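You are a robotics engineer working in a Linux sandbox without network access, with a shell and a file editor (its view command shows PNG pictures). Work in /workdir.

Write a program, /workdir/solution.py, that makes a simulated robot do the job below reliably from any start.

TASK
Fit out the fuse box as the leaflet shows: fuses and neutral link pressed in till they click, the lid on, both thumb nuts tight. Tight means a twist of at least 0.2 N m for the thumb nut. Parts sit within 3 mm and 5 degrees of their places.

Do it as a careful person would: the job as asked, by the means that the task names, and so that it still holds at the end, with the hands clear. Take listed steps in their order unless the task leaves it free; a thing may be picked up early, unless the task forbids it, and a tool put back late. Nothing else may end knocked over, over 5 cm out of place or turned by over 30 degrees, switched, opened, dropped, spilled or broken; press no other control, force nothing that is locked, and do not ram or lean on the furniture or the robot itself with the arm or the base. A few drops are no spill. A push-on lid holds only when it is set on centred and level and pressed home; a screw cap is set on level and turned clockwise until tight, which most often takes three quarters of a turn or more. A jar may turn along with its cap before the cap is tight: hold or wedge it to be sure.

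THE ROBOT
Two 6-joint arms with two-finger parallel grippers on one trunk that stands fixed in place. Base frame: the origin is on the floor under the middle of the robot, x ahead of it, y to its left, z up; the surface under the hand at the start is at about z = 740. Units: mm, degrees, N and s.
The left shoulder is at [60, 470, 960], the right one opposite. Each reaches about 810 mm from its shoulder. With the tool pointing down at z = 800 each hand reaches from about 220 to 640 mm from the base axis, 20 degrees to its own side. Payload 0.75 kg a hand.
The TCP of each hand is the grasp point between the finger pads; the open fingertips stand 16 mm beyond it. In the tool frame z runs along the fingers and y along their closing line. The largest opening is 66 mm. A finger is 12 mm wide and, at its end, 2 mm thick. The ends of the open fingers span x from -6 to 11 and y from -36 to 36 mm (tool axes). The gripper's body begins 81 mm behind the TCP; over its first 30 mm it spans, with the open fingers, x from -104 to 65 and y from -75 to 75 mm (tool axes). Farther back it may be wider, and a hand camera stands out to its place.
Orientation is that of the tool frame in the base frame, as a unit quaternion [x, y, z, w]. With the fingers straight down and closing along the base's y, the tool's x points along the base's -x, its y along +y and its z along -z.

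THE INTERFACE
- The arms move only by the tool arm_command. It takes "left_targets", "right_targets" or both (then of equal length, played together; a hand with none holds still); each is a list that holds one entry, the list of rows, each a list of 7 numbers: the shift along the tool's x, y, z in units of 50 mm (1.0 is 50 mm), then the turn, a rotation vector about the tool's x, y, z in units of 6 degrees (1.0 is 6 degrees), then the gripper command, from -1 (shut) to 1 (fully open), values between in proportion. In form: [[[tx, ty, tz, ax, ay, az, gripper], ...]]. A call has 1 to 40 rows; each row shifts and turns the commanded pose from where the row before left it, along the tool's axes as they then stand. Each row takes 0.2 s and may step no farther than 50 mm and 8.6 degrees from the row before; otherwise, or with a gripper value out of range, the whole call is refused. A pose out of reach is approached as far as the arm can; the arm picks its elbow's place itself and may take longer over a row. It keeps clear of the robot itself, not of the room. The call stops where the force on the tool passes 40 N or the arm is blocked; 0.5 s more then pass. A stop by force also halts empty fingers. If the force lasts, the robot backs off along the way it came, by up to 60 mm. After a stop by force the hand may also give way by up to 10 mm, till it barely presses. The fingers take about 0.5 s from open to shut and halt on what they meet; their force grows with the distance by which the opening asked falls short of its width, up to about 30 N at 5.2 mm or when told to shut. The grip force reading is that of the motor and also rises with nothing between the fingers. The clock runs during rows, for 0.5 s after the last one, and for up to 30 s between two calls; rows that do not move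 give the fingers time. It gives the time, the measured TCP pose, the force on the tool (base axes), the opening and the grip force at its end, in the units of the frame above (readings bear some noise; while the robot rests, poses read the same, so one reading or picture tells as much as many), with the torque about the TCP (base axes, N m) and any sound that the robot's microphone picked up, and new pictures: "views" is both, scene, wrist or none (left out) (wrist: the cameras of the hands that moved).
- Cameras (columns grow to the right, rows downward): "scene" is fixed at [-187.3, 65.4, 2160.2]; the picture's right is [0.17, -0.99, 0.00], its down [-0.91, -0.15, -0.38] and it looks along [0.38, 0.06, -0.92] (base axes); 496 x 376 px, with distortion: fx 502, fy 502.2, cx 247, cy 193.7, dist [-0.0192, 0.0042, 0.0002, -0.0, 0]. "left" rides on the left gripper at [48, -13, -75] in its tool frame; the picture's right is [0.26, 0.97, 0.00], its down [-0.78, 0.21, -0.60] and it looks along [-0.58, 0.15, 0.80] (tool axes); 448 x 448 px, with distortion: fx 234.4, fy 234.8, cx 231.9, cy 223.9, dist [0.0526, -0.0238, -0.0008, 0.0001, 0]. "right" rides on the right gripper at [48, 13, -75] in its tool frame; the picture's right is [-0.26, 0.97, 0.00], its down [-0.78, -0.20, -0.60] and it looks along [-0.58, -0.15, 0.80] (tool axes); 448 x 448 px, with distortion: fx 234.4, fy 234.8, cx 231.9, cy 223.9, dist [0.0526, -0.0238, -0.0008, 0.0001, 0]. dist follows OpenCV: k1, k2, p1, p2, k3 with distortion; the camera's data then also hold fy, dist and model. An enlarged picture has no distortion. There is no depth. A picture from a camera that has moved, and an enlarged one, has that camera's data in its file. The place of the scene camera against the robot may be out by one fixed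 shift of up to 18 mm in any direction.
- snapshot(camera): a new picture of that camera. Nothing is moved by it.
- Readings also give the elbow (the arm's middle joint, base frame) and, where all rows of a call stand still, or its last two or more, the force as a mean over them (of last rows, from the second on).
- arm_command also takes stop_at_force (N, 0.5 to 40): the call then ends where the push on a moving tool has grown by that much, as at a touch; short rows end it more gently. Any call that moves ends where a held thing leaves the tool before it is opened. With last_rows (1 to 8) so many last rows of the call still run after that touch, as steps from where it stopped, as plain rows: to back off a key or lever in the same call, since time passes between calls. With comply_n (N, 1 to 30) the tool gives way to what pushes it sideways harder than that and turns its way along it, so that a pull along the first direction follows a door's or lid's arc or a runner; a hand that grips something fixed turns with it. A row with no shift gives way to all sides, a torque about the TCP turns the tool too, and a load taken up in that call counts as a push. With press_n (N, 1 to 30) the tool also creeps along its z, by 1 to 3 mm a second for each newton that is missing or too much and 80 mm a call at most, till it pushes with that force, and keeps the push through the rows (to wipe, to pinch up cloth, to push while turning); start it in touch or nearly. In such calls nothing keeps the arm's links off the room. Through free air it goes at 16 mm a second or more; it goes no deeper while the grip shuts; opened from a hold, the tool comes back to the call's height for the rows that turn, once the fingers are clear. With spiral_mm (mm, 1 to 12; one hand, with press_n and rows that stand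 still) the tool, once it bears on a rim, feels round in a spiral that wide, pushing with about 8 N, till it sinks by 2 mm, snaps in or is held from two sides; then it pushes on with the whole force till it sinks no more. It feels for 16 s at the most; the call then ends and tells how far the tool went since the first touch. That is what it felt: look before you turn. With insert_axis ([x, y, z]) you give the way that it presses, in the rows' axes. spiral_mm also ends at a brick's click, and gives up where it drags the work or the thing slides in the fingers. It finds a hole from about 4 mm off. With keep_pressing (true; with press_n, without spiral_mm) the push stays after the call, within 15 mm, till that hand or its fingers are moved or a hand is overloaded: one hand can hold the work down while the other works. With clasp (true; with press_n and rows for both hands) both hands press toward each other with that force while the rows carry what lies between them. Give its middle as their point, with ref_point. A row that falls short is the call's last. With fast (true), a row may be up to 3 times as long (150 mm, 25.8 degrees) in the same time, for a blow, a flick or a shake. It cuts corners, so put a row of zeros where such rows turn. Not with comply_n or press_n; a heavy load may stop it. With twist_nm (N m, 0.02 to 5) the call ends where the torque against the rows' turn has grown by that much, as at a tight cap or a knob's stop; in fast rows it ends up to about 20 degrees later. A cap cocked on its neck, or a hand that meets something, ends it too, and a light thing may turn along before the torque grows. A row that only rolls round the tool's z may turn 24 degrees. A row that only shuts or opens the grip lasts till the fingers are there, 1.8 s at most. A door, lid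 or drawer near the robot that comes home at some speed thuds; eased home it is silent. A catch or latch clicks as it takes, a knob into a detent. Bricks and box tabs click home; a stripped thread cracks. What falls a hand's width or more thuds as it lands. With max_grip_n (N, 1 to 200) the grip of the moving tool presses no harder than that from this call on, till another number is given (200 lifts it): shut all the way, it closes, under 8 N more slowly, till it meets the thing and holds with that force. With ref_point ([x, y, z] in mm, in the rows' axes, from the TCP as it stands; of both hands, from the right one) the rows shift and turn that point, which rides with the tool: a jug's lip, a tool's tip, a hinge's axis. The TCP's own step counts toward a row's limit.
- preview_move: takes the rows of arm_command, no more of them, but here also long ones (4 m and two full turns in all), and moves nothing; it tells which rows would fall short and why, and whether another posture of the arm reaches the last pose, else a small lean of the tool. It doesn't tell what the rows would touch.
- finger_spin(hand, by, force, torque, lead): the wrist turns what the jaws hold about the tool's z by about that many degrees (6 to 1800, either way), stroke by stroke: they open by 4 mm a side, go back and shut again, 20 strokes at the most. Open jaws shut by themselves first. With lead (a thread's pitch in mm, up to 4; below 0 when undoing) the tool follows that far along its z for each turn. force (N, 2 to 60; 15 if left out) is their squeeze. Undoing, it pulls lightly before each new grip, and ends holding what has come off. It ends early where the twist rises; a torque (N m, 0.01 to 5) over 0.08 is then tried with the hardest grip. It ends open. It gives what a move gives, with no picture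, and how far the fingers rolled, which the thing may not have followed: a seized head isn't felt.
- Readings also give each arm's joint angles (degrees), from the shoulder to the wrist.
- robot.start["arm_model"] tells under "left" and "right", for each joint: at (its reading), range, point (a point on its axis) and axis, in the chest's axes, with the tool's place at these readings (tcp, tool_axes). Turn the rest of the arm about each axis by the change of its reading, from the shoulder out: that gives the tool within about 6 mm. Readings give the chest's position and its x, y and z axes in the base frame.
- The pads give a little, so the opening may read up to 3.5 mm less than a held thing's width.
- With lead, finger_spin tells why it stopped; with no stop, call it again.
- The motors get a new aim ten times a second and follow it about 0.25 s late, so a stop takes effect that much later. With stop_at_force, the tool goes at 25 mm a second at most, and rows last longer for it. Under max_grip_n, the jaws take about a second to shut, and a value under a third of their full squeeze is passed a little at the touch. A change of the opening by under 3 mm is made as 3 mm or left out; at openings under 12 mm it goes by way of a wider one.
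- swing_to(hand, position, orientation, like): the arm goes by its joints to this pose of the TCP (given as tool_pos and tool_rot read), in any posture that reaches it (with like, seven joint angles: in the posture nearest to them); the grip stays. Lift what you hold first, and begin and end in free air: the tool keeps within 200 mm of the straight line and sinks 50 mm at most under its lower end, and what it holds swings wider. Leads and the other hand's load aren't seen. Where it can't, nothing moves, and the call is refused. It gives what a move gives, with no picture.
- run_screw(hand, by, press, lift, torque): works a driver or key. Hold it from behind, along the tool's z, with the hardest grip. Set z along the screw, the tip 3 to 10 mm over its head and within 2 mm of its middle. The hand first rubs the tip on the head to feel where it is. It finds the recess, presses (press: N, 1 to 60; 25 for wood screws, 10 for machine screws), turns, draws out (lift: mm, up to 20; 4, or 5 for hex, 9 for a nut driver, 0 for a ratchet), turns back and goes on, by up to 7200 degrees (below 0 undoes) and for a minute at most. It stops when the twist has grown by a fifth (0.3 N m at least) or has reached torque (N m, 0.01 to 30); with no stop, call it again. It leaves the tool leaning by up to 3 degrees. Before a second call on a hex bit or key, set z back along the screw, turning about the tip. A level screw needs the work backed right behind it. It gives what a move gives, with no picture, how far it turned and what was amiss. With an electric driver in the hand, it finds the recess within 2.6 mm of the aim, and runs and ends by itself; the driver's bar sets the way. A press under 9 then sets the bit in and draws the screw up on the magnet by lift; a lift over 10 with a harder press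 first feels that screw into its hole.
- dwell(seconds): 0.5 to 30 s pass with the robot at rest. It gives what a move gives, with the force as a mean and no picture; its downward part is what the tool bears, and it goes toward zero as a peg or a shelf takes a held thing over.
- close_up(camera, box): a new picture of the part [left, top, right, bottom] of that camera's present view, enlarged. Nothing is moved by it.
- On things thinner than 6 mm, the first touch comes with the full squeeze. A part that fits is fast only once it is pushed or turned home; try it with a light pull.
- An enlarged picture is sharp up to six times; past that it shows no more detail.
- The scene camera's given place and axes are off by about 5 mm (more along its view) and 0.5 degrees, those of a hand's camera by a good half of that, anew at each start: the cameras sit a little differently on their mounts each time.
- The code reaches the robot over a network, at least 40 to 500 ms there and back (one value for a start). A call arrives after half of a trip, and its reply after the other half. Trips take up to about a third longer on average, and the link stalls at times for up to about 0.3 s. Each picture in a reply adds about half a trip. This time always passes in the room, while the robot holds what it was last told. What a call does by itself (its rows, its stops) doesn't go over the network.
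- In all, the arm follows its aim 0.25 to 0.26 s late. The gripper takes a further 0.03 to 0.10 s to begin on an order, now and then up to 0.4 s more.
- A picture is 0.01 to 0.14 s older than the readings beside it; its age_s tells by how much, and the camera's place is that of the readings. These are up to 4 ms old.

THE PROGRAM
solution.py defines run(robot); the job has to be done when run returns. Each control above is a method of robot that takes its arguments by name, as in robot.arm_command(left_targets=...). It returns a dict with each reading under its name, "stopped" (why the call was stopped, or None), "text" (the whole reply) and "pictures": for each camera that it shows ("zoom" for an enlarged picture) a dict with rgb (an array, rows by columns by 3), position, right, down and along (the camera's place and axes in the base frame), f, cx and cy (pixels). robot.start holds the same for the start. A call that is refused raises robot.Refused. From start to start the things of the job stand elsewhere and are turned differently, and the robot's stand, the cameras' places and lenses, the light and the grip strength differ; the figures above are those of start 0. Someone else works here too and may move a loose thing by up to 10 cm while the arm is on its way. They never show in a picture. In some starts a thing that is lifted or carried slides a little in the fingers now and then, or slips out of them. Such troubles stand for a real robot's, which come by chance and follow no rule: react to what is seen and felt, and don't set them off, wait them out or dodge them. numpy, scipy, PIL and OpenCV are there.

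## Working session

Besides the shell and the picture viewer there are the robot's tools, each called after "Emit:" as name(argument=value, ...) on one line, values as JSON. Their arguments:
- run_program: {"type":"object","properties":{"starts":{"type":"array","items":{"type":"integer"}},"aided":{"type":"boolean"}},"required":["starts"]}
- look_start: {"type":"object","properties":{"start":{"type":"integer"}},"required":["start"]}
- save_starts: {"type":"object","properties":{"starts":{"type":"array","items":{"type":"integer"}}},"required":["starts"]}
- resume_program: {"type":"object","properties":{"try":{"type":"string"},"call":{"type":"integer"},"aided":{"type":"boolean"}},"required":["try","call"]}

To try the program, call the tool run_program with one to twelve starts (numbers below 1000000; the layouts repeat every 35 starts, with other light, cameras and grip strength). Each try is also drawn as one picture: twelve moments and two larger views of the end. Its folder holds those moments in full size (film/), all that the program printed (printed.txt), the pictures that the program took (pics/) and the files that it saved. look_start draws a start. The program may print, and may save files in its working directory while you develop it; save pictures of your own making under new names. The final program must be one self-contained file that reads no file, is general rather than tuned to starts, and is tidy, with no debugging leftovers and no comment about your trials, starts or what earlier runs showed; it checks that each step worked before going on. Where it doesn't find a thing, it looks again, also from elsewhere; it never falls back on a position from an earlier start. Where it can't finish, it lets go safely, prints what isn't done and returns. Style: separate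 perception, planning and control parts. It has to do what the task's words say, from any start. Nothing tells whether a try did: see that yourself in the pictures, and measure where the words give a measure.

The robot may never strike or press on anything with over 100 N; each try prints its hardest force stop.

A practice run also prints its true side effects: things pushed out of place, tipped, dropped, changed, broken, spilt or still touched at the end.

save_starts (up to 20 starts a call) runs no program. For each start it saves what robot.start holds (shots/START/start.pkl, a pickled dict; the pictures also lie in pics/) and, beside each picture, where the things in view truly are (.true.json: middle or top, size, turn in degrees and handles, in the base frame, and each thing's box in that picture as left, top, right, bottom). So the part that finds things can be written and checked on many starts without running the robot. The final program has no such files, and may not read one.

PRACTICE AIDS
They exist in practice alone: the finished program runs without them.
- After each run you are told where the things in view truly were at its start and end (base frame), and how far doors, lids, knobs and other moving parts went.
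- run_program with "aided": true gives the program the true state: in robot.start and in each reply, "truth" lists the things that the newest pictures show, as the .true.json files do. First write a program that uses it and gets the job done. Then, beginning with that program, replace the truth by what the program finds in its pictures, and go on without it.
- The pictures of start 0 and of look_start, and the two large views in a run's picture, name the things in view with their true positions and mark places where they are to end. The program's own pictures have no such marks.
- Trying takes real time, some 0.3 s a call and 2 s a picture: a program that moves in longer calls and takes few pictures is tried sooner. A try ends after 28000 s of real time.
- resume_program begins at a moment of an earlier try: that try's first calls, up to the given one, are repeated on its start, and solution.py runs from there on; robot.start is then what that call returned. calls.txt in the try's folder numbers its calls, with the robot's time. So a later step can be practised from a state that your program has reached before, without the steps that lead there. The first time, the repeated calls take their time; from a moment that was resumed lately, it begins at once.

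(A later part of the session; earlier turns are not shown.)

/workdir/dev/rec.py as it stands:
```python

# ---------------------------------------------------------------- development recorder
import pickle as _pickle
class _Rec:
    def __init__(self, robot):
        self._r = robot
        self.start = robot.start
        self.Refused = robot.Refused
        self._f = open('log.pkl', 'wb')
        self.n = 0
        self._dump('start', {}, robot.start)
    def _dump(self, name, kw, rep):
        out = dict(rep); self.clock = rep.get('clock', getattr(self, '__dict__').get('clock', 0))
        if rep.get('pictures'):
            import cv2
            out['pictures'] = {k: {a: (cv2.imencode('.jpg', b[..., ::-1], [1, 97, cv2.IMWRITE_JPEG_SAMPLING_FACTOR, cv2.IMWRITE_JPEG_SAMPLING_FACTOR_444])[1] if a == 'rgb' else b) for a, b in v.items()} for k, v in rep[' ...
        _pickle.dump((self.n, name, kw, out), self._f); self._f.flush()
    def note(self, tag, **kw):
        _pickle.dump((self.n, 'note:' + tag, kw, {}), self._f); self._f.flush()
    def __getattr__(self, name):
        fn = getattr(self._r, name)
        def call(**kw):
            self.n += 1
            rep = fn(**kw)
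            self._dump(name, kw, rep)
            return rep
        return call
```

View /workdir/tmp/a.png

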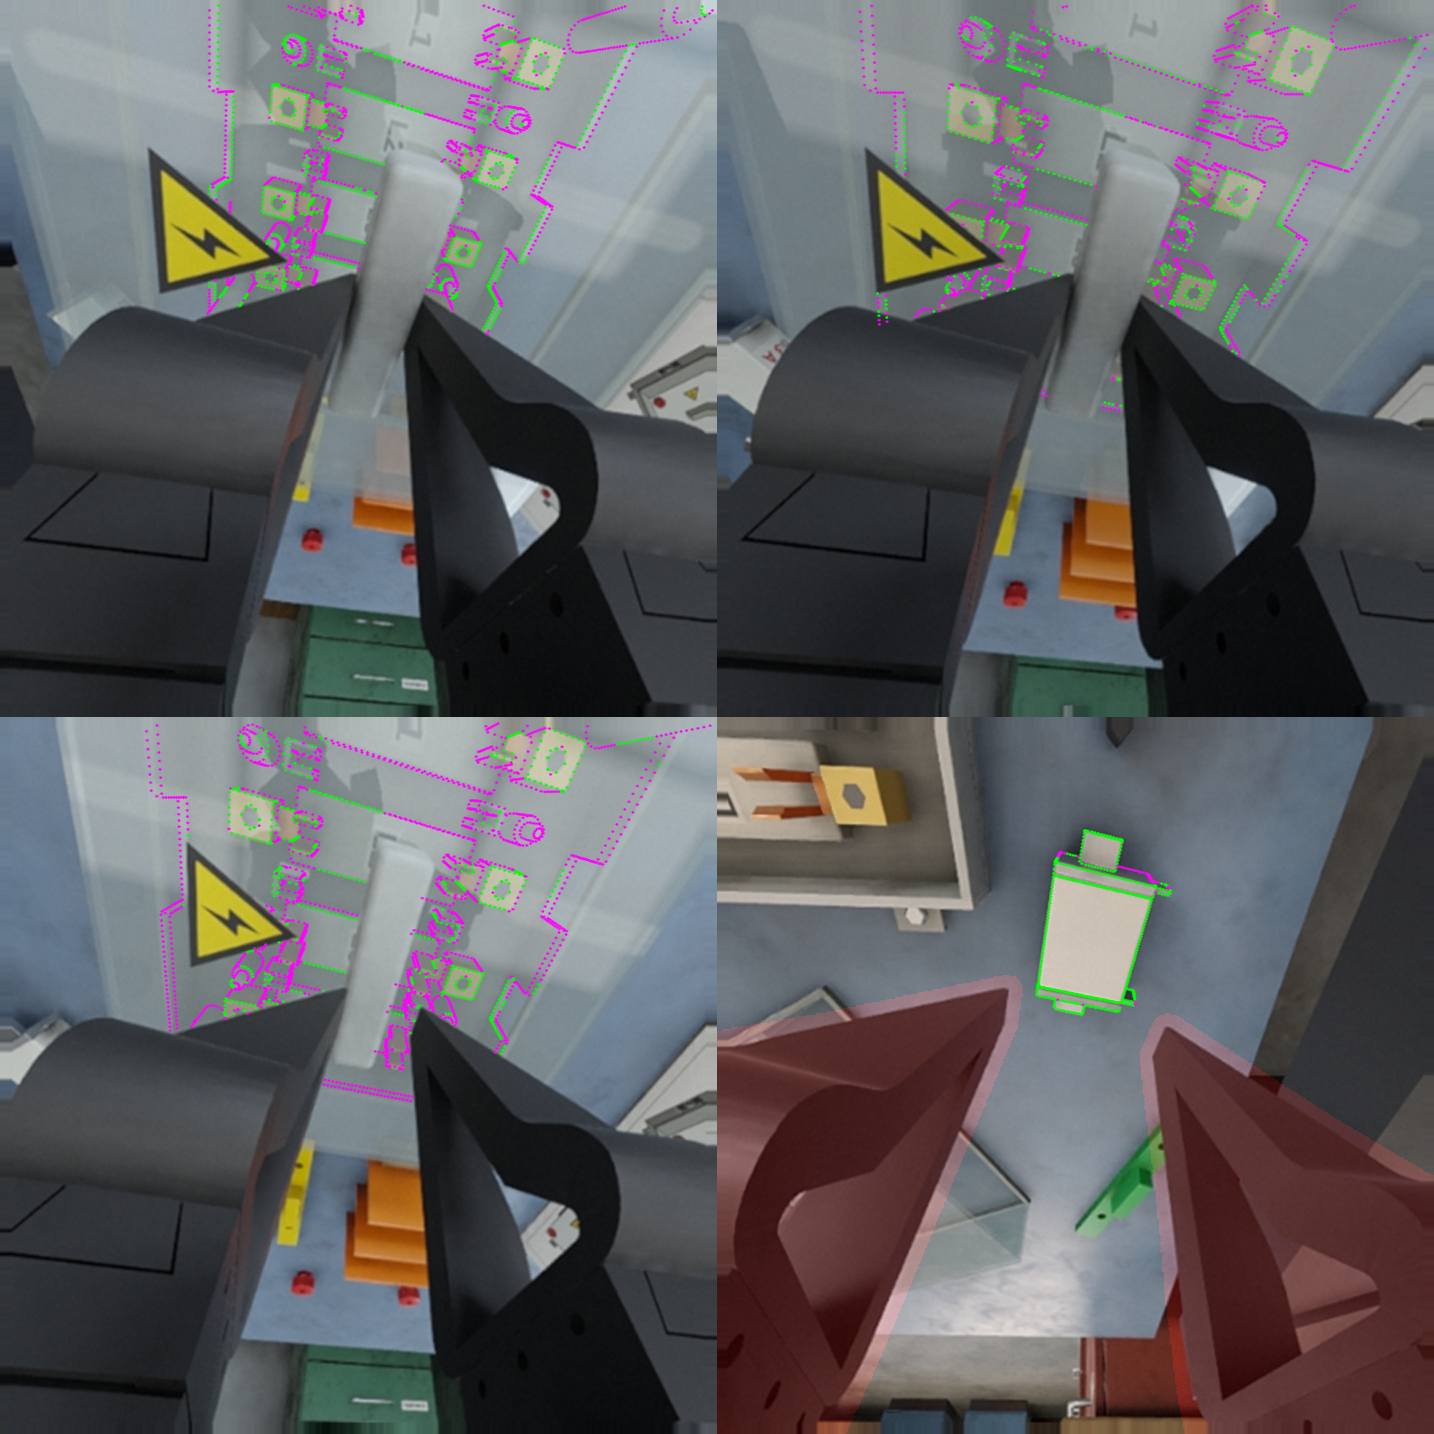

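```bash
cd /workdir; ls; wc -l src/*.py; cat dev/cfg.json; cat dev/build.sh; ls runs | tail -20
```

```text
dev
pics
runs
shots
solution.py
src
start0
tmp
  168 src/10_geometry.py
  124 src/20_shapes.py
  124 src/25_kinds.py
  251 src/30_vision.py
  139 src/35_plan_view.py
   79 src/40_kinematics.py
  250 src/50_world.py
  280 src/55_planner.py
  108 src/60_drive.py
  117 src/65_hand.py
  340 src/70_job.py
 1980 total
{"script":"/workdir/dev/s_probe.py"}
#!/bin/bash
cd /workdir
if [ "$1" = dev ]; then cat src/*.py dev/rec.py dev/harness.py > solution.py; else cat src/*.py > solution.py; fi
python3 -c "exec(open('solution.py').read())" && wc -l solution.py
007_start0
007_start1
007_start10
007_start12
007_start14
007_start15
007_start18
007_start2
007_start3
007_start5
007_start8
007_start9
008_start0
009_start0
010_start0
011_start0
011_start1
011_start2
011_start8
012_start0
```

```bash
cd /workdir; cat src/10_geometry.py src/20_shapes.py src/25_kinds.py
```

```text
import itertools

import cv2
import numpy as np
from scipy.linalg import block_diag
from scipy.optimize import linear_sum_assignment
from scipy.spatial import ConvexHull
from scipy.spatial.transform import Rotation


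# =====================================================================================
# Geometry. Lengths in mm, angles in degrees; a pose is a 4 x 4 matrix.
# =====================================================================================

RAD = np.pi / 180
EX, EY, EZ = np.eye(3)
TABLE_Z = 740.0


def unit(v):
    v = np.asarray(v, float)
    return v / np.maximum(np.linalg.norm(v, axis=-1, keepdims=True), 1e-12)


def rot(vector):
    """Rotation matrix of a rotation vector."""
    return cv2.Rodrigues(np.asarray(vector, float) * RAD)[0]


def rotvec(matrix):
    return Rotation.from_matrix(matrix).as_rotvec(degrees=True)


def pose(place=(0, 0, 0), axes=None):
    T = np.eye(4)
    T[:3, 3] = place
    if axes is not None:
        T[:3, :3] = axes
    return T


def turn(x=0.0, y=0.0, z=0.0):
    return pose(axes=rot((x, y, z)))


def shift(x=0.0, y=0.0, z=0.0):
    return pose((x, y, z))


def inv(T):
    return pose(-T[:3, :3].T @ T[:3, 3], T[:3, :3].T)


def apply(T, points):
    return np.asarray(points, float) @ T[:3, :3].T + T[:3, 3]


def nudge(T, d):
    """T shifted by d[:3] and turned by d[3:] about its own origin, both in the outer axes."""
    moved = np.array(T, float)
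    moved[..., :3, :3] = rot(d[3:]) @ moved[..., :3, :3]
    moved[..., :3, 3] += d[:3]
    return moved


def between(A, B):
    """The nudge that takes pose A to pose B."""
    return np.r_[B[:3, 3] - A[:3, 3], rotvec(B[:3, :3] @ A[:3, :3].T)]


def skew(v):
    return np.array([[0, -v[2], v[1]], [v[2], 0, -v[0]], [-v[1], v[0], 0]])


def reframe(R):
    """Maps a nudge into other axes."""
    return np.kron(np.eye(2), R)


def lever(arm):
    """Maps a nudge of a body to the nudge of a point that rides on it at the end of arm."""
    M = np.eye(6)
    M[:3, 3:] = -skew(arm) * RAD
    return M


def spread(*sigmas):
    """Covariance of a nudge from six standard deviations, or from one for shifts and one for turns."""
    return np.diag(np.square(np.repeat(sigmas, 6 // len(sigmas))).astype(float))


def angle(u, v):
    return np.degrees(np.arccos(np.clip(unit(u) @ unit(v), -1, 1)))


def heading(T):
    return np.degrees(np.arctan2(T[1, 0], T[0, 0]))


class Solid:
    """A convex body of one colour. Its edges are rows of (start, end, normal, other normal)."""

    def __init__(self, points, colour, weight=1.0):
        points = np.asarray(points, float)
        hull = ConvexHull(points)
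        self.colour, self.weight, self.clear = np.array(colour, float), weight, False
        self.points = points[hull.vertices]
        planes = hull.equations
        same = np.abs(planes[:, None] - planes[None]).max(axis=2) < 1e-4
        self.planes = planes[np.unique(same.argmax(axis=1))]
        self.edges = np.array([
            [*points[np.intersect1d(hull.simplices[a], hull.simplices[b])], planes[a, :3], planes[b, :3]]
            for a, near in enumerate(hull.neighbors) for b in near if a < b and not same[a, b]])

    def distance(self, points):
        """At least how far points lie outside; below zero inside."""
        return (points @ self.planes[:, :3].T + self.planes[:, 3]).max(axis=-1)

    def skin(self, pitch):
        """The corners, and points about a pitch apart all over the surface."""
        points = [self.points]
        for a, b, c in self.points[ConvexHull(self.points).simplices]:
            count = int(3 * max(map(np.linalg.norm, (b - a, c - a, c - b))) / pitch) + 1
            u, v = np.array([(i, j) for i in range(count + 1) for j in range(count + 1 - i)]).T[..., None] / count
            points.append(a + u * (b - a) + v * (c - a))
        points = np.vstack(points)
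        first = np.unique(np.round(points / pitch), axis=0, return_index=True)[1]
        return points[np.union1d(first, np.arange(len(self.points)))]


def block(x, y, z, colour, weight=1.0):
    """A cuboid; each extent is a pair of bounds or a half width."""
    bounds = [(-v, v) if np.isscalar(v) else v for v in (x, y, z)]
    return Solid(list(itertools.product(*bounds)), colour, weight)


def prism(outline, z, colour, weight=1.0):
    return Solid([(x, y, h) for x, y in outline for h in z], colour, weight)


def ring(x, y, radius, sides=20, phase=0.0):
    a = np.arange(sides) * 2 * np.pi / sides + phase * RAD
    return np.c_[x + radius * np.cos(a), y + radius * np.sin(a)]


def lathe(x, y, profile, colour, weight=1.0, sides=20):
    """An upright round body from (height, radius) pairs."""
    return Solid([(*p, z) for z, radius in profile for p in ring(x, y, radius, sides)], colour, weight)


class Shape:
    """A rigid set of solids, with points sampled along their edges."""

    def __init__(self, solids, pitch=2.0):
        self.solids = solids
        self.points = np.vstack([s.points for s in solids])
        self.low, self.high = self.points.min(axis=0), self.points.max(axis=0)
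        self.centre = (self.low + self.high) / 2
        self.radius = np.linalg.norm(self.high - self.low) / 2
        rows = []
        for solid in solids:
            for start, end, first, second in solid.edges if solid.weight else ():
                count = max(1, int(np.linalg.norm(end - start) / pitch))
                rows += [np.r_[start + (end - start) * (k + 0.5) / count, unit(end - start), first, second,
                               solid.weight, k == 0] for k in range(count)]
        rows = np.reshape(rows, (-1, 14))
        self.sample, self.tangent, self.first, self.second = np.split(rows[:, :12], 4, axis=1)
        self.weight, self.edge = rows[:, 12], np.cumsum(rows[:, 13]).astype(int)


# =====================================================================================
# What the things look like. In the box's frame x points to the wall with the two narrow
# notches, y toward L1 and z up from the table. A part's origin is under its middle.
# =====================================================================================

GREY, FLOOR, CERAMIC = (140, 141, 136), (125, 122, 114), (200, 197, 186)
BRASS, COPPER, STEEL = (215, 185, 80), (185, 110, 55), (190, 190, 190)
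WHITE, METAL, BLUE, BLACK = (205, 203, 195), (155, 155, 155), (40, 85, 175), (38, 38, 40)
RED, YELLOW, GREEN, ORANGE = (165, 30, 32), (195, 175, 35), (45, 150, 60), (190, 105, 20)
WOOD, SMOKE, FINGER = (110, 75, 35), (150, 162, 168), (45, 45, 47)

SIGNS = (-1, 1)
WAYS = (72.0, 24.0, -24.0, -72.0)
GUIDES = (48.0, 0.0, -48.0)
POSTS = ((80.0, 90.0), (-80.0, -90.0))
WALL_TOP, LID_HEIGHT, STUD_TOP = 35.8, 52.0, 97.3
RACK_SLOTS = (45.0, 0.0, -45.0)


def span(sign, low, high):
    return sorted((sign * low, sign * high))


def bar(x, section, colour, weight=1.0):
    """A body along x from its cross-section, given as (y, z) pairs."""
    return Solid([(end, y, z) for end in x for y, z in section], colour, weight)


def box_shape():
    solids = [block(91.1, 102.1, (0, 6), FLOOR, 0)]
    for s in SIGNS:
        solids += [block(95, span(s, 102.1, 106), (0, WALL_TOP), GREY),
                   block(span(s, 91.1, 95), 102.1, (0, 10), GREY),
                   block((-95, -91.1), span(s, 22.6, 102.1), (10, WALL_TOP), GREY)]
        solids += [block((x - 10.7, x + 10.7), span(s, 106, 123.3), (0, 4.5), GREY, 0.4) for x in (-60, 60)]
    solids += [block((91.1, 95), y, (10, WALL_TOP), GREY) for y in ((-102.1, -48.7), (-19.3, 15.3), (44.7, 102.1))]
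    for y in WAYS:
        solids.append(block(41.8, (y - 14.8, y + 14.8), (6, 15.2), CERAMIC))
        for s in SIGNS:
            solids += [block(span(s, 49.2, 66.8), (y - 7.8, y + 7.8), (6, 29.7), BRASS),
                       prism(ring(s * 58, y, 4.3, 6, 30), (29.7, 29.9), (115, 100, 85)),
                       block(span(s, 38.9, 49.2), (y - 5.8, y + 5.8), (15.2, 18.5), COPPER)]
            jaw = ((3.4, 15.2), (6.4, 15.2), (6.4, 42.6), (5.5, 42.6), (3.4, 38.9))
            solids += [bar(span(s, 29.65, 38.9), [(y + t * a, z) for a, z in jaw], COPPER) for t in SIGNS]
    for y, s in itertools.product(GUIDES, SIGNS):
        cheek = ((1.9, 6), (4.95, 6), (4.95, 27.9), (1.9, 24.2))
        solids += [bar(span(s, 35.1, 44.55), [(y + t * a, z) for a, z in cheek], GREY, 0.5) for t in SIGNS]
        solids.append(block(span(s, 44.55, 46.8), (y - 4.95, y + 4.95), (6, 27.9), GREY, 0.5))
        if y:
            solids += [lathe(s * 58, y, ((6, 5.5), (29.9, 5.5)), (150, 151, 147), 0.4),
                       lathe(s * 58, y, ((29.9, 3.05), (40.9, 3.05), (43.1, 1.75)), (165, 166, 162), 0.4, 14)]
    for x, y in POSTS:
        solids += [lathe(x, y, ((6, 6.6), (84.7, 6.6)), (150, 151, 147)),
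                   lathe(x, y, ((84.7, 2.7), (94.5, 2.7), (STUD_TOP, 2.0)), STEEL, 0.6, 14)]
    return Shape(solids, 2.5)


def blades(start):
    section = [(t * y, z) for t in SIGNS for y, z in ((3, 23.9), (3, 11), (2, 8.9))]
    return [bar(span(s, start, 39), section, WHITE) for s in SIGNS]


def fuse_shape():
    solids = [block(23.4, 14.1, (0.2, 39.8), WHITE), *blades(27.9)]
    for s in SIGNS:
        solids += [block(span(s, 23.4, 27.9), 14.5, (0, 39.8), METAL),
                   block(span(s, 24.7, 26.5), 7, (39.8, 47.8), METAL, 0.6)]
    return Shape(solids, 1.2)


def link_shape():
    return Shape([block(27.2, 10.8, (0.3, 25.7), BLUE), block(21.8, 6.8, (25.7, 47.7), BLUE), *blades(27.2)], 1.2)


def grommet_shape(half):
    flange = ((8.8, 0), (8.8, 25.5), (3.55, 25.5), (2.45, 23), (2.45, 2.5), (3.55, 0))
    solids = [bar((-half, half), [(s * y, z) for y, z in flange], BLACK) for s in SIGNS]
    return Shape([*solids, block(half - 5, 2.4, (0, 25.5), BLACK)], 1.0)


def cover_shape(colour):
    holes = [lathe(x, 0, ((7, 3.5), (7.1, 3.5)), (50, 50, 35), 1.0, 14) for x in (-48, 48)]
    return Shape([block(82, 10, (0, 7), colour), block(21.7, 5.7, (7, 23.8), colour, 0.6), *holes], 1.2)


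def nut_shape():
    return Shape([lathe(0, 0, ((7.7, 13.5), (20, 13.5)), RED, 1.0, 28), lathe(0, 0, ((0, 7), (7.7, 7)), RED, 0.3),
                  lathe(0, 0, ((20, 3.1), (20.1, 3.1)), (45, 15, 15), 1.0, 14)], 1.2)


def lid_shape():
    top = LID_HEIGHT
    solids = [block(94.9, 105.9, (0, top), SMOKE, 0.5), block(7.1, 34.9, (top, 76), WHITE)]
    solids[0].clear = True
    for radius, lift, colour in ((24.2, 0.1, (65, 65, 60)), (19.0, 0.2, (215, 195, 45))):
        corners = [(radius, 0), (-radius / 2, 0.81 * radius), (-radius / 2, -0.81 * radius)]
        solids.append(prism(np.array(corners) - (50.8, 0), (top, top + lift), colour, 2.0))
    for x, y in POSTS:
        solids += [lathe(x, y, ((top, 7.5), (top + 0.1, 7.5)), (200, 202, 200), 1.5),
                   lathe(x, y, ((top, 4.5), (top + 0.2, 4.5)), (120, 130, 140), 2.0, 16)]
    return Shape(solids, 1.6)


def rack_shape():
    rails = [block(33.7, span(s, 2, 8.9) + np.array(y), (6, 21.8), (100, 65, 28)) for y in RACK_SLOTS for s in SIGNS]
    return Shape([block(33.7, 61.8, (0, 6), WOOD), *rails], 2.0)


def finger_shape(gap):
    """Both fingers in the tool's frame. Only their fronts are true enough to be fitted."""
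    sections = ((16, -0.45, 9.5, -0.4, 0.5), (-25, -14.8, 17.7, 3.4, 18.5), (-38, -20, 21, 4.5, 24),
                (-52, -25, 30, 6, 26), (-66, -25, 28, 7, 25))
    solids = [Solid([(x, s * (gap / 2 + y), z) for z, x0, x1, y0, y1 in part for x in (x0, x1) for y in (y0, y1)],
                    FINGER, weight)
              for s in SIGNS for part, weight in ((sections[:2], 1), (sections[1:3], 0), (sections[2:], 0))]
    shape = Shape(solids, 1.0)
    shape.weight = np.where(shape.sample[:, 2] > -23, shape.weight, 1e-6)
    return shape


def leaflet_shape():
    return Shape([Solid([(x + t, y, z) for x, z in ((0, 0), (134, 265)) for t in (0, 3) for y in (-210, 210)], WHITE)], 4.0)


# =====================================================================================
# The kinds of things: how they lie, how they are found and held, and where they belong.
# =====================================================================================

TIP = np.array([3.5, 0.0, 16.0])


class Grip:
    """The tool's pose in a thing's frame and the width between the fingers. Only a grip that fits may
    be used to put the thing into the box."""

    def __init__(self, T, width, cost, fits):
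        self.pose, self.width, self.cost, self.fits = T, width, cost, fits
        self.to_take, self.to_leave = min(width + 14, 66), min(max(width + 7, 14), 66)


def pinch(axis, width, tips, leans, way_in=-EZ, cost=0.0, fits=True, tip=TIP):
    """Grips that close along an axis with the fingertips at given points, leaning about that axis."""
    grips = []
    for point, lean, sign in itertools.product(tips, leans, SIGNS):
        z = rot(lean * axis) @ way_in
        R = np.c_[np.cross(sign * axis, z), sign * axis, z]
        grips.append(Grip(pose(point - R @ tip, R), width, cost, fits))
    return grips


class Kind:
    """mark is a patch to look for: its colour's name, its middle, its radius and how far off it may seem.
    rests are turns that leave the thing lying on a table, each with the headings to be told apart.
    twins are the headings at which it is the same again. Its weight is in N."""

    def __init__(self, name, shape, mark, rests, grips=(), twins=(0, 180), weight=0.0):
        self.name, self.shape, self.grips, self.weight = name, shape, grips, weight
        self.colour, self.mark, self.mark_radius, self.slack = mark
        self.twins = [turn(z=a) for a in twins]
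        self.hull = Solid(shape.points, GREY).skin(shape.radius / 6)
        self.rests = [(self.grounded(T), headings) for T, headings in rests]

    def grounded(self, T):
        """The pose raised or lowered till the thing just touches the plane z = 0."""
        return shift(z=-apply(T, self.shape.points)[:, 2].min()) @ T

    def settled(self, T):
        """The pose on the table that a thing falls into from T."""
        ups = [(rest @ twin)[2, :3] for rest, _ in self.rests for twin in self.twins]
        up = T[:3, :3] @ max(ups, key=lambda up: up @ T[2, :3])
        return shift(z=TABLE_Z) @ self.grounded(nudge(T, np.r_[0, 0, 0, unit(np.cross(up, EZ)) * angle(up, EZ)]))


UPRIGHT, ON_SIDE = turn(), turn(x=90)
HALF_ROUND, ALL_ROUND, FACING = range(0, 180, 12), range(0, 360, 12), range(-30, 31, 5)
LEANS = (-50, -40, -30, -20, -10, 0, 10, 20, 30, 40, 50)


def sideways(width, height):
    """Grips from foot to top on a thing that lies on its side."""
    return [grip for s in SIGNS for grip in pinch(EZ, width, [(0, 0, height)], LEANS, s * EY, 1.0, False)]


def endways(width, y, z, leans, cost):
    """Grips on the two ends of a thing, beside its blades. At a lean of 90 they come straight at its side."""
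    return [grip for s in SIGNS for grip in pinch(-s * EX, width, [(0, s * y, z)], leans, cost=cost, fits=False)]


def grommet_kind(name, half):
    return Kind(name, grommet_shape(half), ("black", (0, 0, 13), 12, 12), [(UPRIGHT, HALF_ROUND)],
                pinch(EY, 17.9, [(0, 0, 13)], LEANS) + pinch(EY, 17.9, [(0, 0, 18)], LEANS, cost=1.5)
                + pinch(EX, 2 * half, [(0, 0, 12)], LEANS[1::2], cost=3.0, fits=False))


def cover_kind(name, colour):
    return Kind(name + " cover", cover_shape(colour), (name, (0, 0, 12), 35, 24), [(UPRIGHT, range(0, 180, 5))],
                pinch(EX, 43.4, [(0, 0, 12)], LEANS) + pinch(EY, 11.4, [(0, 0, 12)], LEANS)
                + pinch(EY, 11.4, [(-14, 0, 12), (14, 0, 12)], LEANS, cost=2.0))


BOX = Kind("fuse box", box_shape(), ("brown", (0, 0, 30), 55, 40), [(UPRIGHT, FACING)])
LEAFLET = Kind("leaflet", leaflet_shape(), ("pale", (40, 0, 80), 70, 130), [(UPRIGHT, FACING)])
RACK = Kind("rack", rack_shape(), ("brown", (0, 0, 25), 35, 25), [(UPRIGHT, FACING)])
WIDE_GROMMET, NARROW_GROMMET = grommet_kind("wide grommet", 27), grommet_kind("narrow grommet", 19)
FUSE = Kind("fuse", fuse_shape(), ("pale", (0, 0, 20), 16, 12), [(UPRIGHT, HALF_ROUND), (ON_SIDE, ALL_ROUND)],
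            pinch(EY, 28.2, [(0, 0, 23)], LEANS) + pinch(EY, 28.2, [(0, 0, 28)], LEANS, cost=1.0) + sideways(39.6, 20)
            + endways(55.8, 5.5, 28.5, (40, 45, 50), 0.0) + endways(55.8, 8, 24, [70], 3.0)
            + endways(55.8, 8, 13, [110], 3.0) + endways(55.8, 7, 8, (120, 130, 140), 3.0))
LINK = Kind("neutral link", link_shape(), ("blue", (0, 0, 22), 16, 9), [(UPRIGHT, HALF_ROUND), (ON_SIDE, ALL_ROUND)],
            pinch(EY, 13.6, [(0, 0, 31)], LEANS) + pinch(EX, 43.6, [(0, 0, 35)], (*LEANS, -45, 45), cost=0.5)
            + sideways(47.4, 24) + endways(43.6, 0, 36, (60, 75, 90), 1.0) + endways(54.4, 6, 6.5, (120, 130, 140), 4.0))
PARTITION = Kind("partition", Shape([block(44, 1.5, (0, 66), ORANGE)], 1.2), ("brown", (0, 0, 33), 25, 12),
                 [(ON_SIDE, HALF_ROUND)], pinch(EY, 3, [(0, 0, 53)], LEANS)
                 + pinch(EY, 3, [(-15, 0, 53), (15, 0, 53)], LEANS, cost=1.0)
                 + pinch(EY, 3, [(-28, 0, 51), (28, 0, 51)], (*LEANS, -60, 60), cost=2.0, fits=False))
GREEN_COVER, YELLOW_COVER = cover_kind("green", GREEN), cover_kind("yellow", YELLOW)
LID = Kind("lid", lid_shape(), ("yellow", (-51, 0, LID_HEIGHT), 8, 4), [(UPRIGHT, range(0, 360, 5))],
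           pinch(EX, 15, [(0, 0, 60)], LEANS[1:-1]), twins=[0], weight=3.0)
NUT = Kind("thumb nut", nut_shape(), ("red", (0, 0, 14), 9, 4), [(UPRIGHT, [0])],
           [grip for axis in (rot(a * EZ) @ EY for a in range(0, 180, 30))
            for grip in pinch(axis, 27, [(0, 0, 5)], [0], tip=TIP * EZ)
            + pinch(axis, 27, [(0, 0, 10)], (-45, -30, -15, 15, 30, 45), cost=1.0, fits=False)], range(0, 360, 30))


class Seat:
    """A place in the box for one thing. entry is how high above it the thing first has to fit, and sway how
    far it is moved to and fro to find the way in."""

    def __init__(self, name, kind, T, entry, sway=1.0):
        self.name, self.kind, self.pose, self.entry, self.sway = name, kind, T, entry, sway


ACROSS = turn(z=90)
STEPS = (
    [Seat("far left grommet", NARROW_GROMMET, shift(93.05, 30, 10) @ ACROSS, 26, 3),
     Seat("far right grommet", NARROW_GROMMET, shift(93.05, -34, 10) @ ACROSS, 26, 3),
     Seat("near grommet", WIDE_GROMMET, shift(-93.05, 0, 10) @ ACROSS, 26, 3)],
    [*(Seat(f"fuse L{k + 1}", FUSE, shift(0, y, 15.2), 27.5) for k, y in enumerate(WAYS[:3])),
     Seat("neutral link", LINK, shift(0, WAYS[3], 15.2), 27.5)],
    [Seat(f"partition {k + 1}", PARTITION, shift(0, y, 6), 22, 3) for k, y in enumerate(GUIDES)],
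    [Seat("green cover", GREEN_COVER, shift(58, 0, 29.9) @ ACROSS, 13.2),
     Seat("yellow cover", YELLOW_COVER, shift(-58, 0, 29.9) @ ACROSS, 13.2)],
    [Seat("lid", LID, shift(z=WALL_TOP), 12.5)],
    [Seat(name + " thumb nut", NUT, shift(x, y, WALL_TOP + LID_HEIGHT), STUD_TOP - WALL_TOP - LID_HEIGHT)
     for name, (x, y) in zip(("far", "near"), POSTS)],
)
```

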